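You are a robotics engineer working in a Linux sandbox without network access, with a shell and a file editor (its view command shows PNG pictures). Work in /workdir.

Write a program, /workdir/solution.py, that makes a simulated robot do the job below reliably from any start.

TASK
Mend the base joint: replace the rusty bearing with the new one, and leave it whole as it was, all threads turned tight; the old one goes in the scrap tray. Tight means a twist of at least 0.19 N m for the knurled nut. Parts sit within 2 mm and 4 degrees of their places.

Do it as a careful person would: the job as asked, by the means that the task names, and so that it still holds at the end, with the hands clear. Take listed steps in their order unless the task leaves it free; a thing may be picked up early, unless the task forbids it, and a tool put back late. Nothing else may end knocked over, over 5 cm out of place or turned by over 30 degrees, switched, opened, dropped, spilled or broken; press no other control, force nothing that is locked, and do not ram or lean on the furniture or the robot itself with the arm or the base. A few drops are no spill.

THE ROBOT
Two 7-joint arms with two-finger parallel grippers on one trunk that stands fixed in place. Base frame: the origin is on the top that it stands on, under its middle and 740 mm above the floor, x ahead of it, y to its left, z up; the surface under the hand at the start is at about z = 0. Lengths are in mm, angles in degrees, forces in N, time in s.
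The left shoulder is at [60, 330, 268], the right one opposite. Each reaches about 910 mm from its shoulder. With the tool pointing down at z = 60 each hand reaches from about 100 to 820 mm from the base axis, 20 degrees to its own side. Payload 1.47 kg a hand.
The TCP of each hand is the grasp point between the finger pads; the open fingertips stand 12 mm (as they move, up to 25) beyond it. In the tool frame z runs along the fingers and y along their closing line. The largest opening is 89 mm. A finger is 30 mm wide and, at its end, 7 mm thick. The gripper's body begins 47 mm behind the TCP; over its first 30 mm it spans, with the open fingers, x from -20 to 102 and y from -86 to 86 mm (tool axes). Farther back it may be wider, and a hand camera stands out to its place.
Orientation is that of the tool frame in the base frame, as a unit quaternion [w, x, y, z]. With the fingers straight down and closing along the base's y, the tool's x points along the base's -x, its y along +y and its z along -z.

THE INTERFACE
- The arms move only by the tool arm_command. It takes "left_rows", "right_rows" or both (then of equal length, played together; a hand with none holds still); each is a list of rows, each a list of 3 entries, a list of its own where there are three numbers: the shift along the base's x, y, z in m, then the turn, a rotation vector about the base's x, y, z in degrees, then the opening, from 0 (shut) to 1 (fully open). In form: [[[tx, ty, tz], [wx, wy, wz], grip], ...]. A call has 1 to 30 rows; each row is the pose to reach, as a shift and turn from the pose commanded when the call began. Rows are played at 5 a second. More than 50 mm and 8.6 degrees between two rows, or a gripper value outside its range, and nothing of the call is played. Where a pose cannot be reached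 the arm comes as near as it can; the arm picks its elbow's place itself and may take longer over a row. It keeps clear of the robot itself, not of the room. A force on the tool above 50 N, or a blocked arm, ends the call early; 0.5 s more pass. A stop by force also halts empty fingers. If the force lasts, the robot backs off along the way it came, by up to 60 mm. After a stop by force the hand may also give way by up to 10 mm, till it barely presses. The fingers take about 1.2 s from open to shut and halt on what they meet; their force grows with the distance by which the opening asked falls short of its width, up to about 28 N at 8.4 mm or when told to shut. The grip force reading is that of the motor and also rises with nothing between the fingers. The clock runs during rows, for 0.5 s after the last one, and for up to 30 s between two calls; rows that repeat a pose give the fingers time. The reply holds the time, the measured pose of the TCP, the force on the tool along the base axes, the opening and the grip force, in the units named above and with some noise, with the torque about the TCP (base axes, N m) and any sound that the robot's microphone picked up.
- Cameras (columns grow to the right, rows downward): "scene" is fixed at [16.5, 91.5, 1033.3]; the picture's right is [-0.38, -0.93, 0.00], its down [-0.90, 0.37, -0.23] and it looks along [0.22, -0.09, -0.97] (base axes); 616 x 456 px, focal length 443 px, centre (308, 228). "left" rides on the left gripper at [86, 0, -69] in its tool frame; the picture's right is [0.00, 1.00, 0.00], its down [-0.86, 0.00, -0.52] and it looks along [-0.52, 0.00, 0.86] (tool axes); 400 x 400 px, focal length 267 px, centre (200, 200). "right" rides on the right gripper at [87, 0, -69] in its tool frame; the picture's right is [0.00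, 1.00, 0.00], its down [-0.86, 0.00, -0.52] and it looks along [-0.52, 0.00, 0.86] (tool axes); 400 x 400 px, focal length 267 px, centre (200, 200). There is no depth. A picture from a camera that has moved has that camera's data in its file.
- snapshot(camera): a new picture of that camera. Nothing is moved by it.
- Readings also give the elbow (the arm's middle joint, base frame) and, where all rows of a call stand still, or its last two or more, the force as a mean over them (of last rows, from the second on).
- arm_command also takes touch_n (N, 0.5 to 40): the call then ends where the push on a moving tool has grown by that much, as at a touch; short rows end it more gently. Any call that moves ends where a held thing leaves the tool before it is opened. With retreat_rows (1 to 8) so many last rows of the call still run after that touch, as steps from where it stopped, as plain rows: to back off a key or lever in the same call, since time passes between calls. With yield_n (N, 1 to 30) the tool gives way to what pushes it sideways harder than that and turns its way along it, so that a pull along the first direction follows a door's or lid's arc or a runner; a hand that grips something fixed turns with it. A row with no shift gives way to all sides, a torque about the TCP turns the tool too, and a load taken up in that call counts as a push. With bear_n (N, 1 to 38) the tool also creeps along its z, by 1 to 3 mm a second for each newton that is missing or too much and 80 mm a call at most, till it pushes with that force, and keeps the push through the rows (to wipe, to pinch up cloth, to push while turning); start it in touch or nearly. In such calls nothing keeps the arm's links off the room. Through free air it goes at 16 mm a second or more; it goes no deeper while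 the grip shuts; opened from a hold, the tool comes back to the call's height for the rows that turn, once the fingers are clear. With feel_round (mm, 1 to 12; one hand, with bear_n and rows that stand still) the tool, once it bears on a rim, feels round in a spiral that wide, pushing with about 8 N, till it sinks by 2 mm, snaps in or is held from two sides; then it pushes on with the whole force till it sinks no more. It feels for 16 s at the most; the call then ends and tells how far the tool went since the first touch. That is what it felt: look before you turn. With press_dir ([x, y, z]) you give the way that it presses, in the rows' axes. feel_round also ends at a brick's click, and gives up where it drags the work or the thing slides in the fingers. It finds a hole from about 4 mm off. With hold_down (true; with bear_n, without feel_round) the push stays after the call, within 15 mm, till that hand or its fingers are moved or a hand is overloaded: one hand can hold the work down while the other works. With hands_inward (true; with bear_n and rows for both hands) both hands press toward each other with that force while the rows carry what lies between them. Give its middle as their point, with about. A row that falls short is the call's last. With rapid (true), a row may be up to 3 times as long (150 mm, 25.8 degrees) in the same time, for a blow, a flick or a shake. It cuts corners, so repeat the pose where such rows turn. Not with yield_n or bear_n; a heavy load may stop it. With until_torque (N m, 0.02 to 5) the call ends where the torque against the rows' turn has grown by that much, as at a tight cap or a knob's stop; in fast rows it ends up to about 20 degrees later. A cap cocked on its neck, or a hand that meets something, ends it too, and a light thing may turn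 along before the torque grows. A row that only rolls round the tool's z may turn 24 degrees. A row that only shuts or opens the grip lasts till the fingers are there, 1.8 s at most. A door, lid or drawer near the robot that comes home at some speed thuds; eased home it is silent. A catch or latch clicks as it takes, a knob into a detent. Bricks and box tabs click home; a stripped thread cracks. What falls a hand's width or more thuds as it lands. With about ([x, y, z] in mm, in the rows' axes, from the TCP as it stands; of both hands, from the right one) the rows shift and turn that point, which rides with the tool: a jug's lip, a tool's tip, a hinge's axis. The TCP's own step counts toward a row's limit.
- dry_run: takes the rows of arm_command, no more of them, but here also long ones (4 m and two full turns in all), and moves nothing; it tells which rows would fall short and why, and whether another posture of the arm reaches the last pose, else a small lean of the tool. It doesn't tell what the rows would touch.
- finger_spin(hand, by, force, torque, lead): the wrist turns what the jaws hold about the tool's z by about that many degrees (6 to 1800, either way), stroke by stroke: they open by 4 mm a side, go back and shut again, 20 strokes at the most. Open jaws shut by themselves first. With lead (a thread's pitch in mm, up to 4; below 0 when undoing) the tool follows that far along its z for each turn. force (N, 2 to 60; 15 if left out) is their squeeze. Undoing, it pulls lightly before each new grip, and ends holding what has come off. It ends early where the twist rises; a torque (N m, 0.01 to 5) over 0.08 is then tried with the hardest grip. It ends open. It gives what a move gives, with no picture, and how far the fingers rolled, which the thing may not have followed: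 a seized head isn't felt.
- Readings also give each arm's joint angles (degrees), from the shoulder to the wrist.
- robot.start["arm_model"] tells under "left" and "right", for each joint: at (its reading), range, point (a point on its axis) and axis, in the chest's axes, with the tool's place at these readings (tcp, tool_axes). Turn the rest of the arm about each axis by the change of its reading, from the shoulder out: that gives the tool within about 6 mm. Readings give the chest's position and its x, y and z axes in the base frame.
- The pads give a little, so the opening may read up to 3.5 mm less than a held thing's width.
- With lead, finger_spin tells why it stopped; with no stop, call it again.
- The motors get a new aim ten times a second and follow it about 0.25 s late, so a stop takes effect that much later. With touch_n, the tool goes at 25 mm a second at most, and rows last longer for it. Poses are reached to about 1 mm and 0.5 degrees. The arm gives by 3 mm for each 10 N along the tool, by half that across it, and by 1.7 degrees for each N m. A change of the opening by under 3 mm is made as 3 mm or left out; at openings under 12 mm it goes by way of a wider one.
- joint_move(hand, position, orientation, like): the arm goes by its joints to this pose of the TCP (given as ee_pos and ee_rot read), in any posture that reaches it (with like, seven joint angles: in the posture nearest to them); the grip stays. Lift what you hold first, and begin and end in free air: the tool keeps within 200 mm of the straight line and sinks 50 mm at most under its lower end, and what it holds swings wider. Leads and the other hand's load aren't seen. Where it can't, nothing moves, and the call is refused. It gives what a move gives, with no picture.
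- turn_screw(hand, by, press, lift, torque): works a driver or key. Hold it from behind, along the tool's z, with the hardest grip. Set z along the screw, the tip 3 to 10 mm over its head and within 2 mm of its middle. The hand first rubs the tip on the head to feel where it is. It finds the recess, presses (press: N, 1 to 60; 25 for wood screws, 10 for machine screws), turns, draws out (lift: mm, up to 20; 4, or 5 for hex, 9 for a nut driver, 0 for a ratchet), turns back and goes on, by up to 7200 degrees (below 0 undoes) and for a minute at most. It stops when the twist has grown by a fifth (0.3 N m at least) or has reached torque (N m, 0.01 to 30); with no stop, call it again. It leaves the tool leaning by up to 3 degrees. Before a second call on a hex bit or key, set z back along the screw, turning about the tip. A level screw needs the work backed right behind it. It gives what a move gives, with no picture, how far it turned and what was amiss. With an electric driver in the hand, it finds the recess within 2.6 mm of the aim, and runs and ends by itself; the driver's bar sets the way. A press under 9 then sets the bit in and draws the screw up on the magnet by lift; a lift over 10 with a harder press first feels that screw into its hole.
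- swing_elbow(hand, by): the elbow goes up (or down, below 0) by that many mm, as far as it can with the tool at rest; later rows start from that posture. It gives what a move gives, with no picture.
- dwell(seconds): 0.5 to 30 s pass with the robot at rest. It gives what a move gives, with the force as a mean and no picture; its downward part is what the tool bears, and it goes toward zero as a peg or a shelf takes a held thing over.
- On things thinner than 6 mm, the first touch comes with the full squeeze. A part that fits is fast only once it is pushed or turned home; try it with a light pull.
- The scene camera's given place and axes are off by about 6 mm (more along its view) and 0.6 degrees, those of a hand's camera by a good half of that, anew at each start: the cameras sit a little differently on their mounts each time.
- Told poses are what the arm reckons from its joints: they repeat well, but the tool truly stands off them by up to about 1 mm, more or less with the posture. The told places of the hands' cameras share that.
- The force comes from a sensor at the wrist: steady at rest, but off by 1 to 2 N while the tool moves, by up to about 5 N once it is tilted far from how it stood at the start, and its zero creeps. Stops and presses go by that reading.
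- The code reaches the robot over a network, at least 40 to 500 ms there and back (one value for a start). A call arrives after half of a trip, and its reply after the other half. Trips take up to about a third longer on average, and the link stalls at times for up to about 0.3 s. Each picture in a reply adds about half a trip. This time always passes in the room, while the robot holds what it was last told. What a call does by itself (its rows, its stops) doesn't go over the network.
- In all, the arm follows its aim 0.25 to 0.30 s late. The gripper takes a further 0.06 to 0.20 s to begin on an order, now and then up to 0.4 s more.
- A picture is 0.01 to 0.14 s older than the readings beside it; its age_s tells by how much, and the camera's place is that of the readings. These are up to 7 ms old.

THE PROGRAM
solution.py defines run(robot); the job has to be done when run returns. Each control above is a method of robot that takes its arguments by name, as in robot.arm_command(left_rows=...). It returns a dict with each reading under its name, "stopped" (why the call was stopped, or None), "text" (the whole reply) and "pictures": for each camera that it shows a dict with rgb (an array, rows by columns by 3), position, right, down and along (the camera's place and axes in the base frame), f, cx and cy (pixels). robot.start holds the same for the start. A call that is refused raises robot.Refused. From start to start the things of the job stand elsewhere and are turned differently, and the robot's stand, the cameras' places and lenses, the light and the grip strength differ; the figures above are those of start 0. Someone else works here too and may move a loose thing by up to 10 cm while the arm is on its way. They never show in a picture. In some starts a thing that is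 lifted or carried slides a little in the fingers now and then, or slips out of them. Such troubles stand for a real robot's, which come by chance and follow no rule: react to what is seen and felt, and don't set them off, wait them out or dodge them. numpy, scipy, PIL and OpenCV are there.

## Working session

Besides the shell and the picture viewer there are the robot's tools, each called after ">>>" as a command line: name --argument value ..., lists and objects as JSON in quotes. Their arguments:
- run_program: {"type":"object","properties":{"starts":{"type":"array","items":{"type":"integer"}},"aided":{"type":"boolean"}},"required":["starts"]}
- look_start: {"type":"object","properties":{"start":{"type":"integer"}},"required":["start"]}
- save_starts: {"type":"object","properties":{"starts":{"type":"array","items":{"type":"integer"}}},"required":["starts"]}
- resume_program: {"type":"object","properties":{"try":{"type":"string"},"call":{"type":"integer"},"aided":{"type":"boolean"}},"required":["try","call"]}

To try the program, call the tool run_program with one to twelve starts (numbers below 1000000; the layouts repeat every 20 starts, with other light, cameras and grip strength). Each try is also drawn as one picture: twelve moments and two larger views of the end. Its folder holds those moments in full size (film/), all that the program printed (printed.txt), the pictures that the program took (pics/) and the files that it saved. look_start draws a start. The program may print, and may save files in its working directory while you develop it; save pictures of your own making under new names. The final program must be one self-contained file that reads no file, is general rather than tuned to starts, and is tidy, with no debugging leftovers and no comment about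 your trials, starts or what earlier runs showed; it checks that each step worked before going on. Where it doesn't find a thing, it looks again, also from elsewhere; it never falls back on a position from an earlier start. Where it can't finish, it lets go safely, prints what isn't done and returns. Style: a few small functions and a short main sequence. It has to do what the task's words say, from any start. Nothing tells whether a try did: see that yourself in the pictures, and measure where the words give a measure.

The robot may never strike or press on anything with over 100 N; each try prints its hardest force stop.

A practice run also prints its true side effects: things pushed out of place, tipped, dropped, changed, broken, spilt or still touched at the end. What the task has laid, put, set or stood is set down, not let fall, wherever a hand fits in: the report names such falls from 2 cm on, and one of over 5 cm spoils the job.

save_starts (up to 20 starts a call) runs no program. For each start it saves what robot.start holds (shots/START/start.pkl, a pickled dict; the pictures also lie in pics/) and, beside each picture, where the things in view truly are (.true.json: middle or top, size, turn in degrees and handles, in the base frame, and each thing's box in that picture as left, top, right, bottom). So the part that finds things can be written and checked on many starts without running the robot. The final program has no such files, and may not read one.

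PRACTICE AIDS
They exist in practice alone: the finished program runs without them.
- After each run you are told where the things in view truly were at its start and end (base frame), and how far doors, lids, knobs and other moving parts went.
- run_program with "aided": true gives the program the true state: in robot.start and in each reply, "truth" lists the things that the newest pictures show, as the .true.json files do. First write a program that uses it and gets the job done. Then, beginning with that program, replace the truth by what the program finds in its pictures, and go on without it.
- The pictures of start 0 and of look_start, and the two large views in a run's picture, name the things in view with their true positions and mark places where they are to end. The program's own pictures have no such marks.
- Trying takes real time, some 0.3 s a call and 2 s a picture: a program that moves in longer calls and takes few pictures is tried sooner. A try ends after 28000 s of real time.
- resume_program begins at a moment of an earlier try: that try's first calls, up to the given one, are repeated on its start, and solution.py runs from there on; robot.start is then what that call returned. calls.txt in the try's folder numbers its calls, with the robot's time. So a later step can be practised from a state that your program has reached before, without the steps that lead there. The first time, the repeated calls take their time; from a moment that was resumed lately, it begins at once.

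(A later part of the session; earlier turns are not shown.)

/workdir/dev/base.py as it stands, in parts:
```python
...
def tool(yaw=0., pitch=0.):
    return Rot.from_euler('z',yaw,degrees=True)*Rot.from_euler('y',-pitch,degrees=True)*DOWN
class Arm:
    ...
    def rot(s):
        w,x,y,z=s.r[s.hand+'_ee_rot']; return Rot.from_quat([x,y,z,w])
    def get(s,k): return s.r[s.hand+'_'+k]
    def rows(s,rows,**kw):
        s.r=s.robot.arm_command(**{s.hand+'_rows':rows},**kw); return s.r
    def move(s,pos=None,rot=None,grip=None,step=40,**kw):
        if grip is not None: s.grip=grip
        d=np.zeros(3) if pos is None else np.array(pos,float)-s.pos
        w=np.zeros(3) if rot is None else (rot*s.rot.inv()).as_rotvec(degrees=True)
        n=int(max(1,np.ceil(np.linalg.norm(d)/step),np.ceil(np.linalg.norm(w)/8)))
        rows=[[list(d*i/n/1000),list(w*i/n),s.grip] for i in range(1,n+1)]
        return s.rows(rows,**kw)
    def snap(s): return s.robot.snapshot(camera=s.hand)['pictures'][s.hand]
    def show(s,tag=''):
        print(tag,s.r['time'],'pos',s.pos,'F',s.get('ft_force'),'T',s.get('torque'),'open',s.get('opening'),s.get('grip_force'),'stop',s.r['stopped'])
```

```bash
cd /workdir; ls -R runs/002_start0; head -30 runs/002_start0/printed.txt; cat runs/002_start0/calls.txt | cut -c1-200; cat > dev/mont.py <<'E'
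import sys,glob
from PIL import Image, ImageDraw
# mont.py out scale cols files...
out,sc,cols=sys.argv[1],float(sys.argv[2]),int(sys.argv[3]); fs=sys.argv[4:]
ims=[Image.open(f).convert('RGB') for f in fs]
w=int(max(i.width for i in ims)*sc);h=int(max(i.height for i in ims)*sc)
m=Image.new('RGB',(w*cols,h*((len(ims)+cols-1)//cols)))
for k,(i,f) in enumerate(zip(ims,fs)):
    a=i.resize((int(i.width*sc),int(i.height*sc)),Image.LANCZOS); ImageDraw.Draw(a).text((3,3),f[-32:],fill=(255,255,0))
    m.paste(a,(w*(k%cols),h*(k//cols)))
m.save(out)
E
python3 dev/mont.py /tmp/m.png 1.5 3 $(ls runs/002_start0/pics/*right.png | tail -9)
```

```text
runs/002_start0:
calls.txt
film
film.png
pics
printed.txt
solution.py

runs/002_start0/film:
00_0s.png
01_6s.png
02_6s.png
03_11s.png
04_11s.png
05_16s.png
06_16s.png
07_25s.png
08_25s.png
09_31s.png
10_31s.png
11_32s.png

runs/002_start0/pics:
000_left.json
000_left.png
000_right.json
000_right.png
000_scene.json
000_scene.png
003_right.json
003_right.png
006_right.json
006_right.png
008_right.json
008_right.png
011_right.json
011_right.png
013_right.json
013_right.png
016_right.json
016_right.png
018_right.json
018_right.png
022_right.json
022_right.png
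024_right.json
024_right.png
028_right.json
028_right.png
[{'name': 'new bearing', 'centre': [170.0, 210.0, 7.0], 'size': [47.0, 47.0, 14.0], 'yaw': 60.0, 'tilt': 0, 'foot_top_z': [0.0, 14.0]}, {'name': 'turntable plate', 'centre': [310.0, 80.0, 103.0], 'size': [100.0, 100.0, 15.0], 'yaw': -90.0, 'tilt': 0, 'foot_top_z': [95.0, 110.0]}, {'name': 'knurled nut', 'centre': [310.0, 80.0, 117.0], 'size': [36.0, 36.0, 12.0], 'yaw': -90.0, 'tilt': 0, 'foot_top_z': [111.0, 123.0]}, {'name': 'dust cap', 'centre': [310.0, 80.0, 132.0], 'size': [19.0, 19.0, 15.0], 'yaw': -90.0, 'tilt': 0, 'foot_top_z': [124.0, 139.0]}, {'name': 'joint scrap', 'top': [407.0, -160.0, 4.0], 'size': [104.0, 84.0], 'yaw': -86.0}, {'name': 'base joint leaflet', 'centre': [591.0, 15.0, 133.0], 'size': [420.0, 193.0, 265.0], 'yaw': -84.0, 'tilt': 0, 'foot_top_z': [0.0, 265.0]}, {'name': 'scrap tray', 'centre': [407.0, -160.0, 11.0], 'size': [110.0, 90.0, 22.0], 'yaw': -86.0, 'tilt': 0, 'foot_top_z': [0.0, 22.0]}]
time: 2.0
left_ee_pos: [249.4, 420.1, 349.4]
left_ee_rot: [0.001, -0.001, 1.0, -0.001]
left_ft_force: [-0.3, 0.0, 0.2]
left_torque: [0.01, -0.04, 0.01]
left_opening: 88.8
left_grip_force: 0.2
left_joint angles: [40.2, -68.2, -27.9, 134.6, -27.3, 108.8, -160.4]
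left_elbow: [-119.0, 513.0, 420.0]
right_ee_pos: [456.0, -77.4, 382.7]
right_ee_rot: [0.0, -0.001, 1.0, 0.0]
right_ft_force: [-0.3, -0.1, 0.0]
right_torque: [0.01, -0.04, 0.0]
right_opening: 88.8
right_grip_force: 0.1
right_joint angles: [26.9, -0.7, 5.6, 92.3, 0.1, 88.3, -147.6]
right_elbow: [101.0, -302.8, 562.1]
left joints allow a turn about the tool's z of: [90.0, -360.0]
chest position: [-0.1, 0.1, 268.1]
chest axes: [[1.0, 0.0, 0.0], [0.0, 1.0, 0.0], [0.0, 0.0, 1.0]]
dict_keys(['stopped', 'text', 'time', 'left_ee_pos', 'left_ee_rot', 'left_ft_force', 'left_torque', 'left_opening', 'left_grip_force', 'left_joint angles', 'left_elbow', 'right_ee_pos', 'right_ee_rot', 'right_ft_force', 'right_torque', 'right_opening', 'right_grip_force', 'right_joint angles', 'right_elbow', "left joints allow a turn about the tool's z of", 'chest position', 'chest axes', 'truth', 'pictures']) dict_keys([])
 3.8 pos [4.699e+02 2.000e-01 3.005e+02] F [-0.3, -0.2, 0.6] T [0.04, -0.03, 0.0] open 88.8 0.0 stop None
 5.8 pos [500.2 -90.5 259.8] F [0.2, 0.0, 0.1] T [-0.01, 0.02, -0.01] open 88.8 0.0 stop None
 7.9 pos [510.    0.9 258.8] F [-0.4, 0.4, -0.6] T [-0.04, -0.1, -0.02] open 88.8 0.0 stop None
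 10.8 pos [500.  108.7 260.8] F [-0.4, -0.2, -0.3] T [0.02, -0.07, 0.0] open 88.8 0.0 stop None
 13.4 pos [469.6 111.  190.1] F [-0.3, 0.0, 0.0] T [0.0, -0.05, -0.01] open 88.8 0.0 stop None
 16.3 pos [470.2   0.8 189.9] F [-0.2, 0.1, 0.0] T [-0.01, -0.03, -0.01] open 88.8 0.1 stop None
 18.5 pos [470.1 -90.8 190.2] F [-0.3, 0.1, -0.2] T [-0.02, -0.05, -0.02] open 88.8 0.1 stop None
 25.0 pos [310.6 -91.6 200.7] F [-0.3, 0.0, 0.0] T [-0.02, -0.04, -0.02] open 88.8 0.0 stop None
1 2.0 s arm_command
2 3.8 s arm_command
3 4.1 s snapshot
4 5.8 s arm_command
5 6.2 s snapshot
6 7.9 s arm_command
7 8.3 s snapshot
8 10.8 s arm_command
9 11.2 s snapshot
10 13.4 s arm_command
11 13.9 s snapshot
12 16.3 s arm_command
13 16.6 s snapshot
14 18.5 s arm_command
15 18.8 s snapshot
16 21.0 s arm_command
17 25.0 s arm_command
18 25.4 s snapshot
19 27.5 s arm_command
20 27.9 s snapshot
21 29.8 s arm_command
22 31.5 s arm_command
23 31.9 s snapshot
```

View /tmp/m.png

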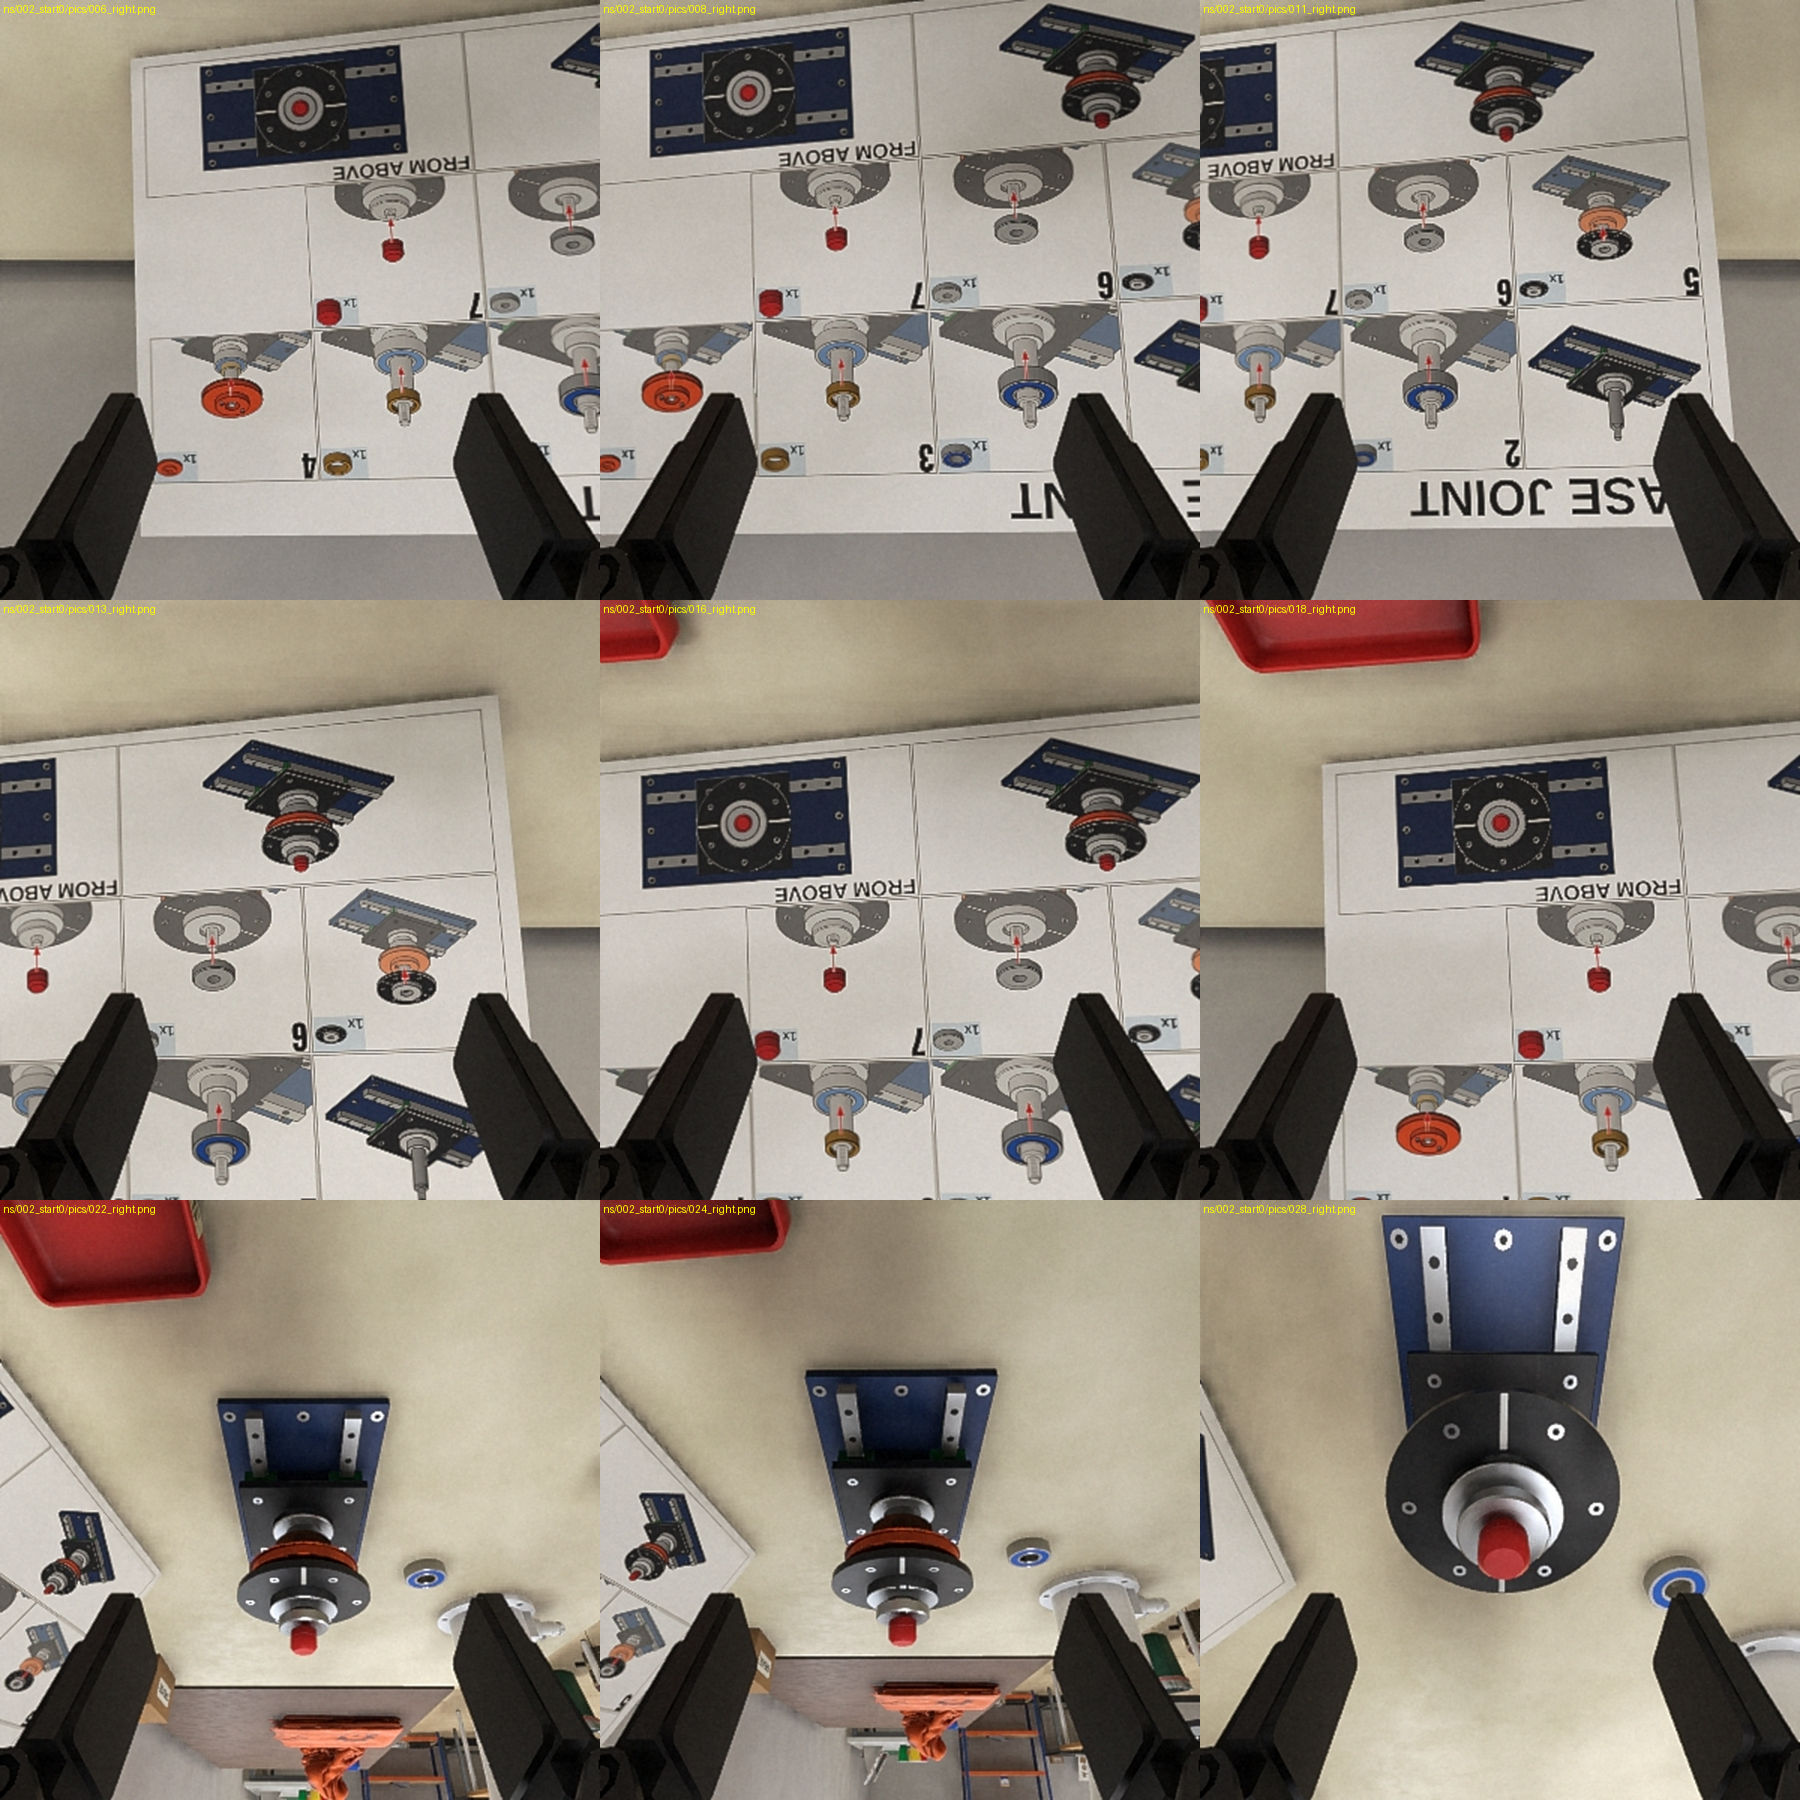

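```bash
cd /workdir; python3 -c "
from PIL import Image
P='runs/002_start0/pics/'
def c(f,b,s): 
    a=Image.open(P+f).crop(b).rotate(180); return a.resize((a.width*s,a.height*s),Image.LANCZOS)
m=Image.new('RGB',(1600,1200))
m.paste(c('006_right.png',(100,215,220,315),6),(0,0))
m.paste(c('011_right.png',(210,90,330,200),6),(750,0))
m.paste(c('013_right.png',(100,170,330,290),5),(0,600))
m.paste(c('018_right.png',(110,290,190,390),5),(1160,680))
m.save('/tmp/m.png')
"
```

```text
(no output)
```

View /tmp/m.png

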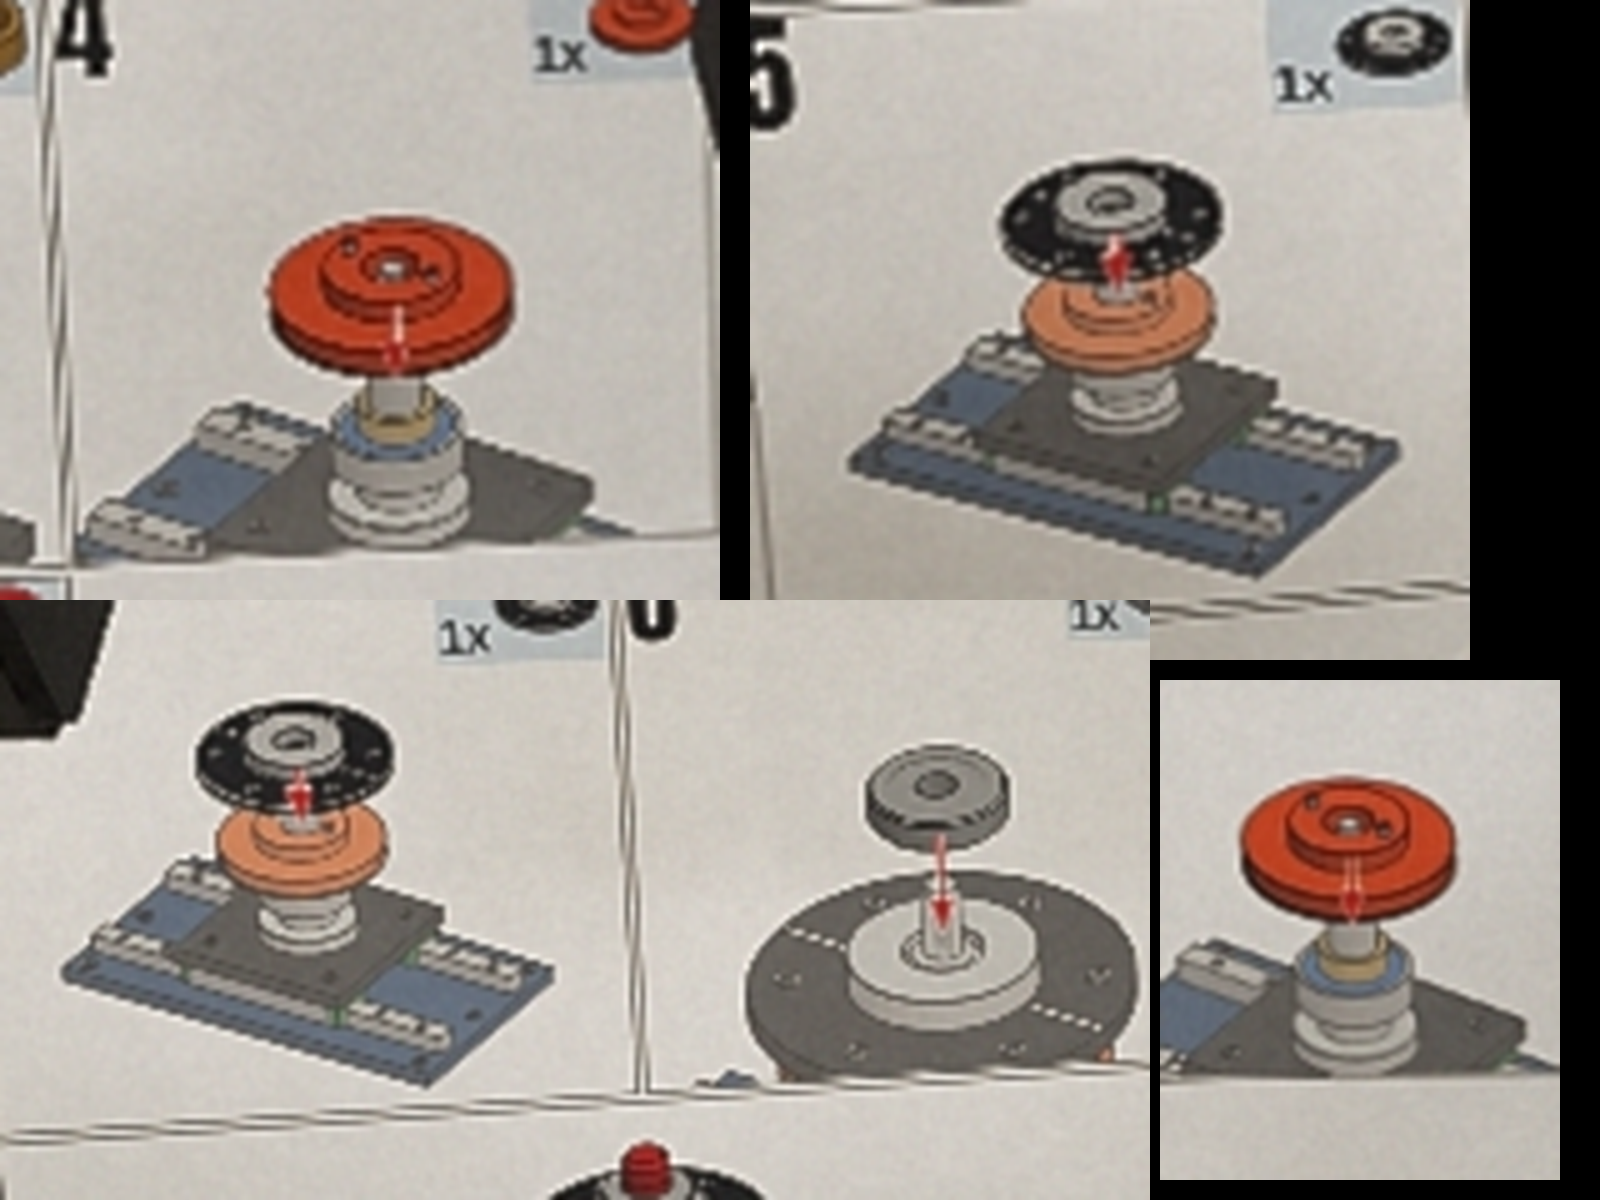

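```bash
cd /workdir; cat >> dev/base.py <<'E'
np.set_printoptions(precision=2,suppress=True)
def ext(w): return 12+np.sqrt(55**2-(35.465-(88.9-w)/2)**2)-42.04
def extra(r):
    keys=('time','left_','right_','chest','left j','right j')
    return ' | '.join(l for l in r['text'].split('\n') if not l.startswith(keys))
def truth(r,*names):
    for t in r.get('truth',[]):
        if 'centre' in t and (not names or any(n in t['name'] for n in names)): print('   T',t['name'],t['centre'],t['size'],t['yaw'],t['tilt'],t['foot_top_z'])
def _show(s,tag=''):
    print(tag,s.r['time'],'pos',s.pos,'F',s.get('ft_force'),'T',s.get('torque'),'open',s.get('opening'),s.get('grip_force'),'stop',s.r['stopped'],extra(s.r))
Arm.show=_show
E
cat > dev/t1.py <<'E'
def run(robot):
    L=Arm(robot,'left'); R=Arm(robot,'right')
    R.move([300,-300,350])
    J=np.array([310,80,0.])
    L.move(J+[0,0,230],tool(0),grip=.45); L.snap()
    L.move(J+[0,0,151]); L.show('at cap')
    L.move(grip=0); L.show('shut'); L.snap()
    for i in range(6):
        L.move(L.pos+[0,0,2]); L.show('up')
    L.move(J+[0,0,200]); L.show(); truth(robot.snapshot(camera='left'))
    L.move([330,250,200]); L.move([330,250,45]); L.move([330,250,20],touch_n=3); L.show('down')
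    L.move(grip=.45); L.move([330,250,200]); truth(robot.snapshot(camera='left'))
    L.move(J+[0,0,200],grip=.6); L.snap()
    L.move(J+[0,0,137.5]); L.show('at nut')
    L.r=robot.finger_spin(hand='left',by=-360,force=30,lead=-1.5); L.show('spin'); truth(robot.snapshot(camera='left'),'nut')
E
cat dev/base.py dev/t1.py > solution.py
```

```text
(no output)
```

>>> run_program --starts '[0]' --aided true

```text
start 0: the program ran to its end; ended at 70 s after 25 calls; force stops 0; side effects: none; picture: runs/003_start0/film.png
truly, at the start (base frame, mm): new bearing middle [170.0, 210.0, 7.0], turned 60.0 degrees; turntable plate middle [310.0, 80.0, 103.0], turned -90.0 degrees; knurled nut middle [310.0, 80.0, 117.0], turned -90.0 degrees; dust cap middle [310.0, 80.0, 132.0], turned -90.0 degrees; joint scrap top [407.0, -160.0, 4.0], turned -86.0 degrees; base joint leaflet middle [591.0, 15.0, 133.0], turned -84.0 degrees; scrap tray middle [407.0, -160.0, 11.0], turned -86.0 degrees
truly, at the end (base frame, mm): new bearing middle [170.0, 210.0, 7.0], turned 60.0 degrees; turntable plate middle [310.0, 80.0, 103.0], turned -90.0 degrees; knurled nut middle [310.0, 80.0, 118.0], turned -105.0 degrees; dust cap middle [330.0, 250.0, 8.0], turned -90.0 degrees; joint scrap top [407.0, -160.0, 4.0], turned -86.0 degrees; base joint leaflet middle [591.0, 15.0, 133.0], turned -84.0 degrees; scrap tray middle [407.0, -160.0, 11.0], turned -86.0 degrees
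28.2 stop None 
up 11.9 pos [310.3  80.5 150.8] F [2.7, 0.7, -4.0] T [0.06, -0.06, -0.01] open 18.8 27.7 stop None 
up 13.1 pos [310.2  79.3 155.2] F [-0.1, 1.1, 0.3] T [0.05, -0.05, 0.0] open 18.8 28.0 stop None heard: pop
up 14.2 pos [309.9  78.8 156.6] F [-0.1, 0.1, -0.4] T [-0.02, -0.02, 0.0] open 18.8 27.8 stop None 
up 15.3 pos [309.8  79.1 158.7] F [-0.4, -0.1, 0.0] T [0.02, -0.05, 0.0] open 18.8 27.8 stop None 
up 16.4 pos [309.8  79.1 160.5] F [-0.5, -0.5, 0.1] T [0.08, -0.06, 0.0] open 18.8 28.1 stop None 
up 17.4 pos [309.7  78.8 162.4] F [-0.3, -0.3, -0.2] T [0.04, -0.04, 0.0] open 18.8 27.9 stop None 
 18.7 pos [310.2  80.1 201.2] F [-0.1, 0.1, 0.0] T [-0.02, -0.01, 0.0] open 18.8 27.6 stop None 
   T new bearing [170.0, 210.0, 7.0] [47.0, 47.0, 14.0] 60.0 0 [0.0, 14.0]
   T turntable plate [310.0, 80.0, 103.0] [100.0, 100.0, 15.0] -90.0 0 [95.0, 110.0]
   T knurled nut [310.0, 80.0, 117.0] [36.0, 36.0, 12.0] -90.0 0 [111.0, 123.0]
   T dust cap [310.0, 80.0, 182.0] [19.0, 19.0, 15.0] -90.0 0 [174.0, 189.0]
   T base joint leaflet [591.0, 15.0, 133.0] [420.0, 193.0, 265.0] -84.0 0 [0.0, 265.0]
   T scrap tray [407.0, -160.0, 11.0] [110.0, 90.0, 22.0] -86.0 0 [0.0, 22.0]
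down 24.9 pos [329.7 249.2  26.7] F [-0.6, 0.2, 1.0] T [-0.04, -0.03, 0.0] open 18.8 28.0 stop stopped in row 1 (left hand): the force on the tool changed by as much as was asked; the commanded pose now lies on the row's line, as far along as the tool got stopped in row 1 (left hand): the force on the tool changed by as much as was asked; the commanded pose now lies on the row's line, as far along as the tool got
   T new bearing [170.0, 210.0, 7.0] [47.0, 47.0, 14.0] 60.0 0 [0.0, 14.0]
   T toothed pulley [310.0, 80.0, 88.0] [86.0, 86.0, 24.0] -90.0 0 [76.0, 100.0]
   T turntable plate [310.0, 80.0, 103.0] [100.0, 100.0, 15.0] -90.0 0 [95.0, 110.0]
   T knurled nut [310.0, 80.0, 117.0] [36.0, 36.0, 12.0] -90.0 0 [111.0, 123.0]
   T dust cap [330.0, 250.0, 8.0] [19.0, 19.0, 15.0] -90.0 0 [0.0, 15.0]
   T base joint leaflet [591.0, 15.0, 133.0] [420.0, 193.0, 265.0] -84.0 0 [0.0, 265.0]
   T scrap tray [407.0, -160.0, 11.0] [110.0, 90.0, 22.0] -86.0 0 [0.0, 22.0]
at nut 34.5 pos [309.6  79.3 138. ] F [-0.3, -0.3, -0.3] T [0.04, -0.04, 0.01] open 52.8 0.0 stop None 
spin 69.0 pos [310.   80.3 139.4] F [-0.3, -0.3, -0.3] T [0.05, -0.04, 0.0] open 54.1 0.0 stop None fingers rolled: -360.0 | strokes: 4
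   T knurled nut [310.0, 80.0, 118.0] [36.0, 36.0, 12.0] -105.0 0 [112.0, 125.0]
```

```bash
cd /workdir; head -8 runs/003_start0/printed.txt; python3 dev/mont.py /tmp/m.png 1.2 3 $(ls runs/003_start0/pics/*left.png | tail -6)
```

```text
at cap 8.5 pos [310.5  79.2 151. ] F [-0.3, -0.4, 0.1] T [0.06, -0.05, 0.01] open 40.9 0.1 stop None 
shut 10.3 pos [310.3  80.5 150.8] F [0.3, 2.8, 0.4] T [0.12, 0.0, -0.01] open 18.8 28.2 stop None 
up 11.9 pos [310.3  80.5 150.8] F [2.7, 0.7, -4.0] T [0.06, -0.06, -0.01] open 18.8 27.7 stop None 
up 13.1 pos [310.2  79.3 155.2] F [-0.1, 1.1, 0.3] T [0.05, -0.05, 0.0] open 18.8 28.0 stop None heard: pop
up 14.2 pos [309.9  78.8 156.6] F [-0.1, 0.1, -0.4] T [-0.02, -0.02, 0.0] open 18.8 27.8 stop None 
up 15.3 pos [309.8  79.1 158.7] F [-0.4, -0.1, 0.0] T [0.02, -0.05, 0.0] open 18.8 27.8 stop None 
up 16.4 pos [309.8  79.1 160.5] F [-0.5, -0.5, 0.1] T [0.08, -0.06, 0.0] open 18.8 28.1 stop None 
up 17.4 pos [309.7  78.8 162.4] F [-0.3, -0.3, -0.2] T [0.04, -0.04, 0.0] open 18.8 27.9 stop None 
```

View /tmp/m.png

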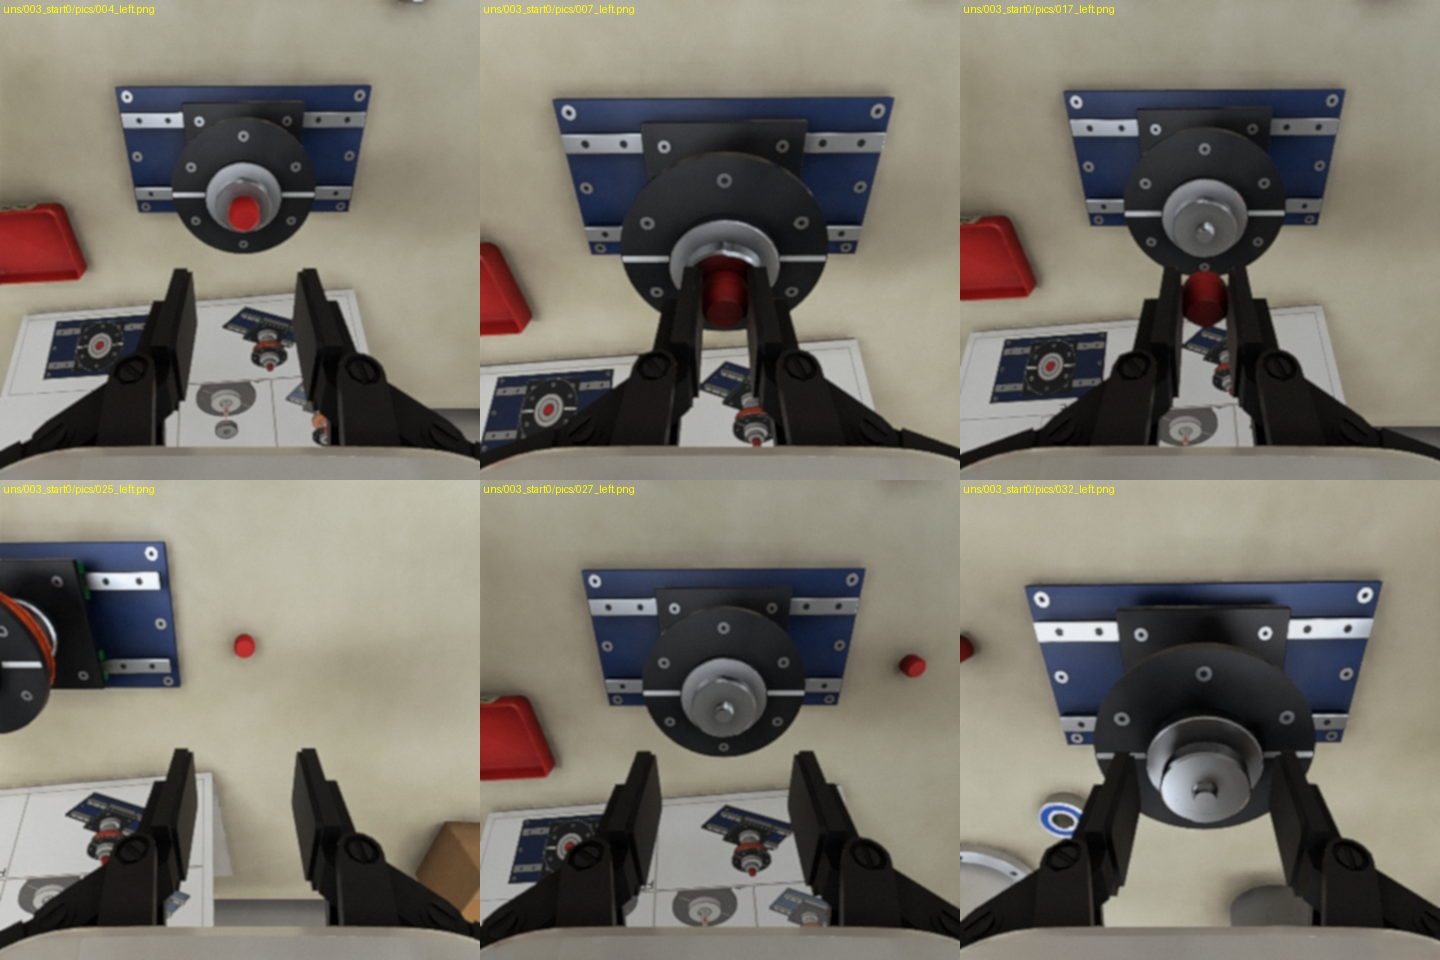

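```bash
cd /workdir; cat > dev/t1.py <<'E'
def run(robot):
    L=Arm(robot,'left'); R=Arm(robot,'right')
    J=np.array([310,80,0.])
    print(L.rot.as_euler('zyx',degrees=True), L.get('joint angles'))
    for k in range(3):
        L.r=robot.finger_spin(hand='left',by=-1800,force=30,lead=-1.5); L.show('spin'); truth(robot.snapshot(camera='left'),'nut')
        print(L.rot.as_euler('zyx',degrees=True), L.get('joint angles'))
        if L.get('grip_force')>5: break
    L.grip=0
    L.move(L.pos+[0,0,40]); L.show('up'); truth(robot.snapshot(camera='left'),'nut')
    robot.snapshot(camera='scene')
E
cat dev/base.py dev/t1.py > solution.py
```

```text
(no output)
```

>>> resume_program --try "003_start0" --call 25 --aided true

```text
start 0: the program ran to its end; ended at 263 s after 9 calls; force stops 0; side effects: none; picture: runs/004_start0/film.png
truly, at the start (base frame, mm): new bearing middle [170.0, 210.0, 7.0], turned 60.0 degrees; turntable plate middle [310.0, 80.0, 103.0], turned -90.0 degrees; knurled nut middle [310.0, 80.0, 117.0], turned -90.0 degrees; dust cap middle [310.0, 80.0, 132.0], turned -90.0 degrees; joint scrap top [407.0, -160.0, 4.0], turned -86.0 degrees; base joint leaflet middle [591.0, 15.0, 133.0], turned -84.0 degrees; scrap tray middle [407.0, -160.0, 11.0], turned -86.0 degrees
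truly, at the end (base frame, mm): new bearing middle [170.0, 210.0, 7.0], turned 60.0 degrees; turntable plate middle [310.0, 80.0, 103.0], turned -90.0 degrees; knurled nut middle [310.0, 80.0, 126.0], turned 56.0 degrees; dust cap middle [330.0, 250.0, 8.0], turned -90.0 degrees; joint scrap top [407.0, -160.0, 4.0], turned -86.0 degrees; base joint leaflet middle [591.0, 15.0, 133.0], turned -84.0 degrees; scrap tray middle [407.0, -160.0, 11.0], turned -86.0 degrees
[   0.46    0.12 -179.89] [31.4, -15.5, 13.7, 148.3, 4.7, 46.8, 40.8]
spin 138.5 pos [309.6  80.7 142.8] F [-0.8, -0.3, -0.3] T [0.04, -0.11, 0.0] open 52.1 0.0 stop None fingers rolled: -880.0 | strokes: 6
   T knurled nut [310.0, 80.0, 122.0] [36.0, 36.0, 12.0] 54.0 0 [116.0, 128.0]
[-159.38   -0.63  179.76] [-20.3, -33.1, 62.8, 145.7, 36.0, 57.1, 175.8]
spin 202.6 pos [310.1  80.3 145.3] F [-0.4, -0.3, 0.0] T [0.05, -0.05, 0.0] open 52.1 0.0 stop None fingers rolled: -720.0 | strokes: 5
   T knurled nut [310.0, 80.0, 125.0] [36.0, 36.0, 12.0] 55.0 0 [119.0, 131.0]
[-159.96   -0.27  179.81] [-20.6, -34.2, 62.9, 145.5, 36.7, 57.7, 175.8]
spin 259.7 pos [309.2  80.4 146.7] F [-1.0, -0.1, -0.7] T [0.01, -0.14, 0.0] open 52.8 0.1 stop it turns too hard, or the strokes slip, at about 0.58 N m fingers rolled: -417.0 | strokes: 5 | stopped: it turns too hard, or the strokes slip, at about 0.58 N m
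   T knurled nut [310.0, 80.0, 126.0] [36.0, 36.0, 12.0] 56.0 0 [120.0, 132.0]
[-18.42  -0.21 179.15] [9.2, -19.7, 35.2, 147.8, 15.9, 49.3, 50.7]
up 261.8 pos [308.9  80.8 186.8] F [-0.7, 0.1, -0.3] T [-0.02, -0.1, 0.0] open 0.0 22.4 stop None 
   T knurled nut [310.0, 80.0, 126.0] [36.0, 36.0, 12.0] 56.0 0 [120.0, 132.0]
```

```bash
cd /workdir; ls runs/004_start0/pics/; python3 dev/mont.py /tmp/m.png 1.2 3 $(ls runs/004_start0/pics/*left.png | tail -4) $(ls runs/004_start0/pics/*scene.png | tail -1)
```

```text
033_left.json
033_left.png
036_left.json
036_left.png
039_left.json
039_left.png
042_left.json
042_left.png
044_left.json
044_left.png
045_scene.json
045_scene.png
```

View /tmp/m.png

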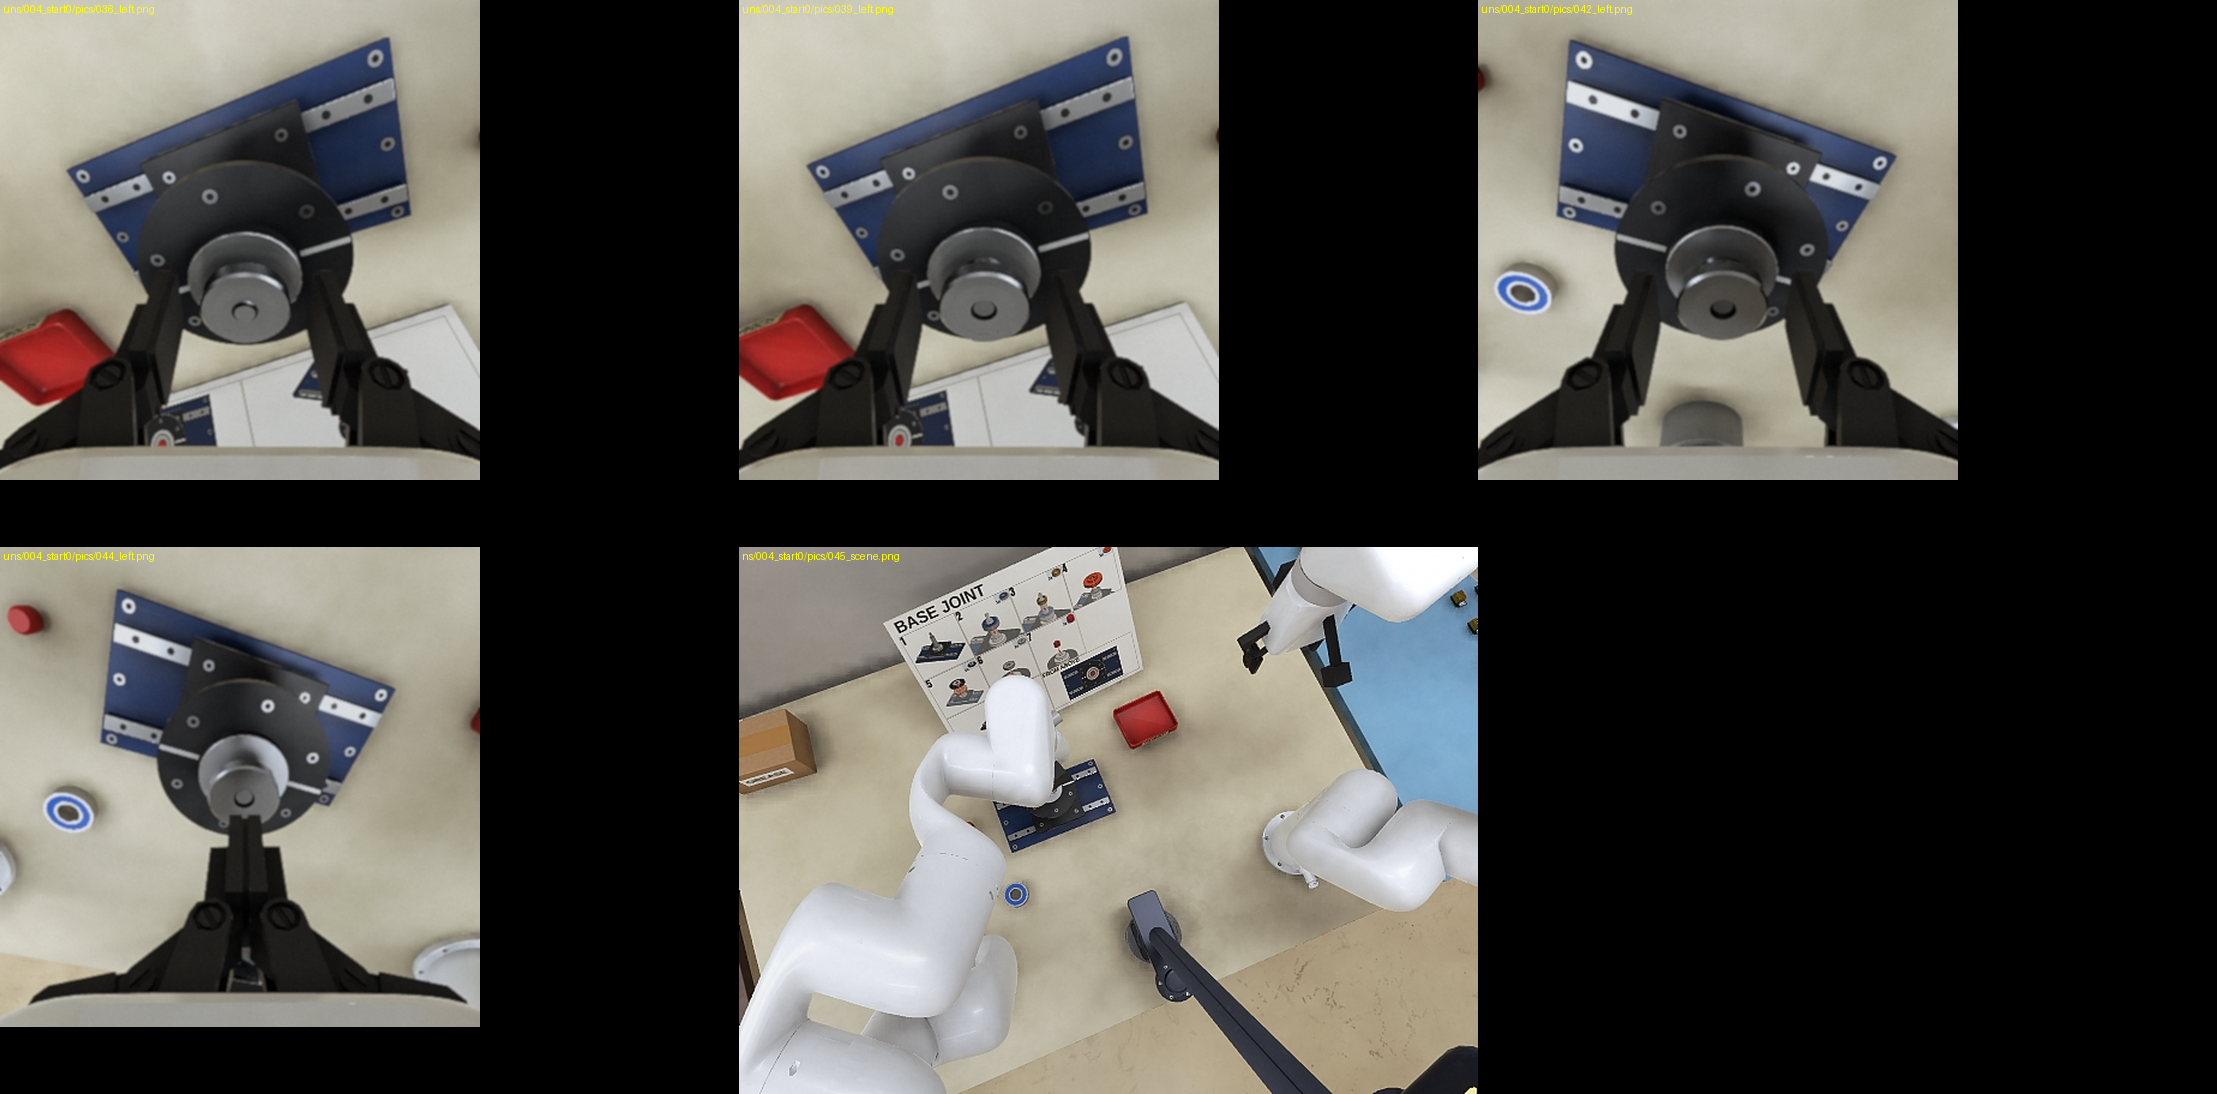

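```bash
cd /workdir; cat runs/004_start0/calls.txt | tail -12; cat > dev/t1.py <<'E'
def run(robot):
    L=Arm(robot,'left'); R=Arm(robot,'right')
    J=np.array([310,80,0.])
    L.move(J+[0,0,146.5],tool(160)); L.show()
    L.move(grip=0); L.show('shut')
    for i in range(6):
        L.move(L.pos+[0,0,2]); L.show('up')
        if L.get('ft_force')[2]<-10: break
    truth(robot.snapshot(camera='left'),'nut')
    for i in range(12):
        L.rows([[[0,0,0.0001],[0,0,-15],0]]); L.show('turn')
    truth(robot.snapshot(camera='left'),'nut')
E
cat dev/base.py dev/t1.py > solution.py
```

```text
23 34.5 s arm_command
24 69.0 s finger_spin
25 69.4 s snapshot
26 138.5 s finger_spin
27 138.9 s snapshot
28 202.6 s finger_spin
29 203.0 s snapshot
30 259.7 s finger_spin
31 260.1 s snapshot
32 261.8 s arm_command
33 262.2 s snapshot
34 262.9 s snapshot
```

>>> resume_program --try "004_start0" --call 31 --aided true

```text
start 0: the program ran to its end; ended at 285 s after 22 calls; force stops 0; side effects: joint nut is still touched; picture: runs/005_start0/film.png
truly, at the start (base frame, mm): new bearing middle [170.0, 210.0, 7.0], turned 60.0 degrees; turntable plate middle [310.0, 80.0, 103.0], turned -90.0 degrees; knurled nut middle [310.0, 80.0, 117.0], turned -90.0 degrees; dust cap middle [310.0, 80.0, 132.0], turned -90.0 degrees; joint scrap top [407.0, -160.0, 4.0], turned -86.0 degrees; base joint leaflet middle [591.0, 15.0, 133.0], turned -84.0 degrees; scrap tray middle [407.0, -160.0, 11.0], turned -86.0 degrees
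truly, at the end (base frame, mm): new bearing middle [170.0, 210.0, 7.0], turned 60.0 degrees; turntable plate middle [310.0, 80.0, 103.0], turned -90.0 degrees; knurled nut middle [310.0, 79.0, 140.0], turned -124.0 degrees; dust cap middle [330.0, 250.0, 8.0], turned -90.0 degrees; joint scrap top [407.0, -160.0, 4.0], turned -86.0 degrees; base joint leaflet middle [591.0, 15.0, 133.0], turned -84.0 degrees; scrap tray middle [407.0, -160.0, 11.0], turned -86.0 degrees
 262.1 pos [309.7  80.4 146.7] F [-0.8, 0.0, -0.3] T [0.0, -0.12, 0.0] open 52.8 0.1 stop None 
shut 263.9 pos [309.8  80.2 146.9] F [-0.6, -0.1, -0.1] T [0.03, -0.13, -0.01] open 34.6 28.1 stop None 
up 265.1 pos [309.8  80.3 149.2] F [-1.0, 0.1, -1.0] T [-0.03, -0.14, 0.0] open 34.6 27.5 stop None 
up 266.2 pos [309.8  80.4 150.8] F [-0.5, 0.0, -1.3] T [0.0, -0.06, 0.0] open 34.6 28.4 stop None 
up 267.4 pos [309.8  80.4 152.8] F [-1.4, 0.0, -1.4] T [0.0, -0.19, 0.0] open 34.6 28.3 stop None 
up 268.5 pos [310.   80.2 155.4] F [-0.7, -0.2, -1.2] T [0.02, -0.11, 0.0] open 34.6 27.8 stop None 
up 269.6 pos [310.   80.2 157. ] F [-0.4, -0.1, -1.0] T [0.0, -0.06, 0.0] open 34.6 27.9 stop None 
up 270.6 pos [310.   80.1 159. ] F [-0.6, 0.0, -0.8] T [0.0, -0.09, 0.0] open 34.6 28.0 stop None 
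   T knurled nut [310.0, 80.0, 138.0] [36.0, 36.0, 12.0] 56.0 0 [131.0, 144.0]
turn 272.3 pos [309.9  80.2 159.6] F [-0.5, -0.3, -0.9] T [0.04, -0.07, 0.0] open 34.6 28.0 stop None 
turn 273.5 pos [309.8  80.1 159.3] F [-0.6, -0.4, -1.1] T [0.05, -0.08, 0.0] open 34.6 27.7 stop None 
turn 274.6 pos [309.9  80.2 159.1] F [-0.4, 0.1, -1.0] T [-0.02, -0.05, 0.0] open 34.6 27.9 stop None 
turn 275.7 pos [309.6  80.2 159.8] F [-0.7, 0.0, -1.0] T [0.0, -0.1, 0.0] open 34.6 28.0 stop None 
turn 276.8 pos [309.9  80.1 159.7] F [-0.6, -0.2, -0.8] T [0.03, -0.09, 0.0] open 34.6 28.0 stop None 
turn 277.9 pos [310.1  80.2 159.3] F [-0.6, -0.2, -1.1] T [0.03, -0.08, 0.0] open 34.6 28.0 stop None 
turn 279.0 pos [310.1  80.1 159.8] F [-0.7, -0.2, -0.7] T [0.03, -0.11, 0.0] open 34.6 28.1 stop None 
turn 280.1 pos [309.9  79.9 159.6] F [-0.6, -0.4, -0.9] T [0.05, -0.09, 0.0] open 34.6 28.2 stop None 
turn 281.2 pos [309.8  79.8 159.9] F [-0.7, -0.1, -0.8] T [0.02, -0.1, 0.0] open 34.6 27.8 stop None 
turn 282.3 pos [309.8  79.8 160.1] F [-0.5, -0.2, -1.1] T [0.03, -0.07, 0.0] open 34.6 27.7 stop None 
turn 283.4 pos [309.8  80.  160.3] F [-0.8, -0.1, -0.6] T [0.01, -0.12, 0.0] open 34.6 28.1 stop None 
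turn 284.6 pos [309.4  79.9 160.6] F [-0.8, 0.2, -0.6] T [-0.03, -0.11, 0.0] open 34.6 27.6 stop None 
   T knurled nut [310.0, 79.0, 140.0] [36.0, 36.0, 12.0] -124.0 0 [133.0, 146.0]
```

```bash
cd /workdir; cat > dev/t1.py <<'E'
def run(robot):
    L=Arm(robot,'left'); R=Arm(robot,'right'); L.grip=0
    J=np.array([310,80,0.])
    L.move(J+[0,0,200],tool(0))
    def put(p,z,g):
        L.move([*p,200]); L.move([*p,z+12]); L.move([*p,z-8],touch_n=3); L.show('down'); L.move(grip=g); L.move([*p,200]); truth(robot.snapshot(camera='left'),'nut','plate','pulley','spacer','rusty')
    put((250,260),26,.6)
    for name,z,g,p,zz in [('plate',125,.8,(410,300),30),('pulley',111,.8,(300,370),35),('spacer',93,.55,(400,220),26)]:
        L.move(J+[0,0,200],tool(0),grip=g); truth(robot.snapshot(camera='left'),'nut','plate','pulley','spacer','rusty')
        L.move(J+[0,0,z+15]); L.move(J+[0,0,z],touch_n=5); L.show('at '+name)
        L.move(grip=0); L.show('shut'); L.snap()
        for i in range(4):
            L.move(L.pos+[0,0,2.5]); L.show('up')
        L.move(J+[0,0,200],step=10); L.show(); truth(robot.snapshot(camera='left'),name)
        put(p,zz,g)
    L.move(J+[0,0,200],tool(0),grip=1); truth(robot.snapshot(camera='left'),'rusty')
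    L.move(J+[0,0,150]); L.snap()
    L.move(J+[0,0,100],grip=.7); L.move(J+[0,0,75],touch_n=3); L.show('palm'); L.snap()
E
cat dev/base.py dev/t1.py > solution.py
```

```text
(no output)
```

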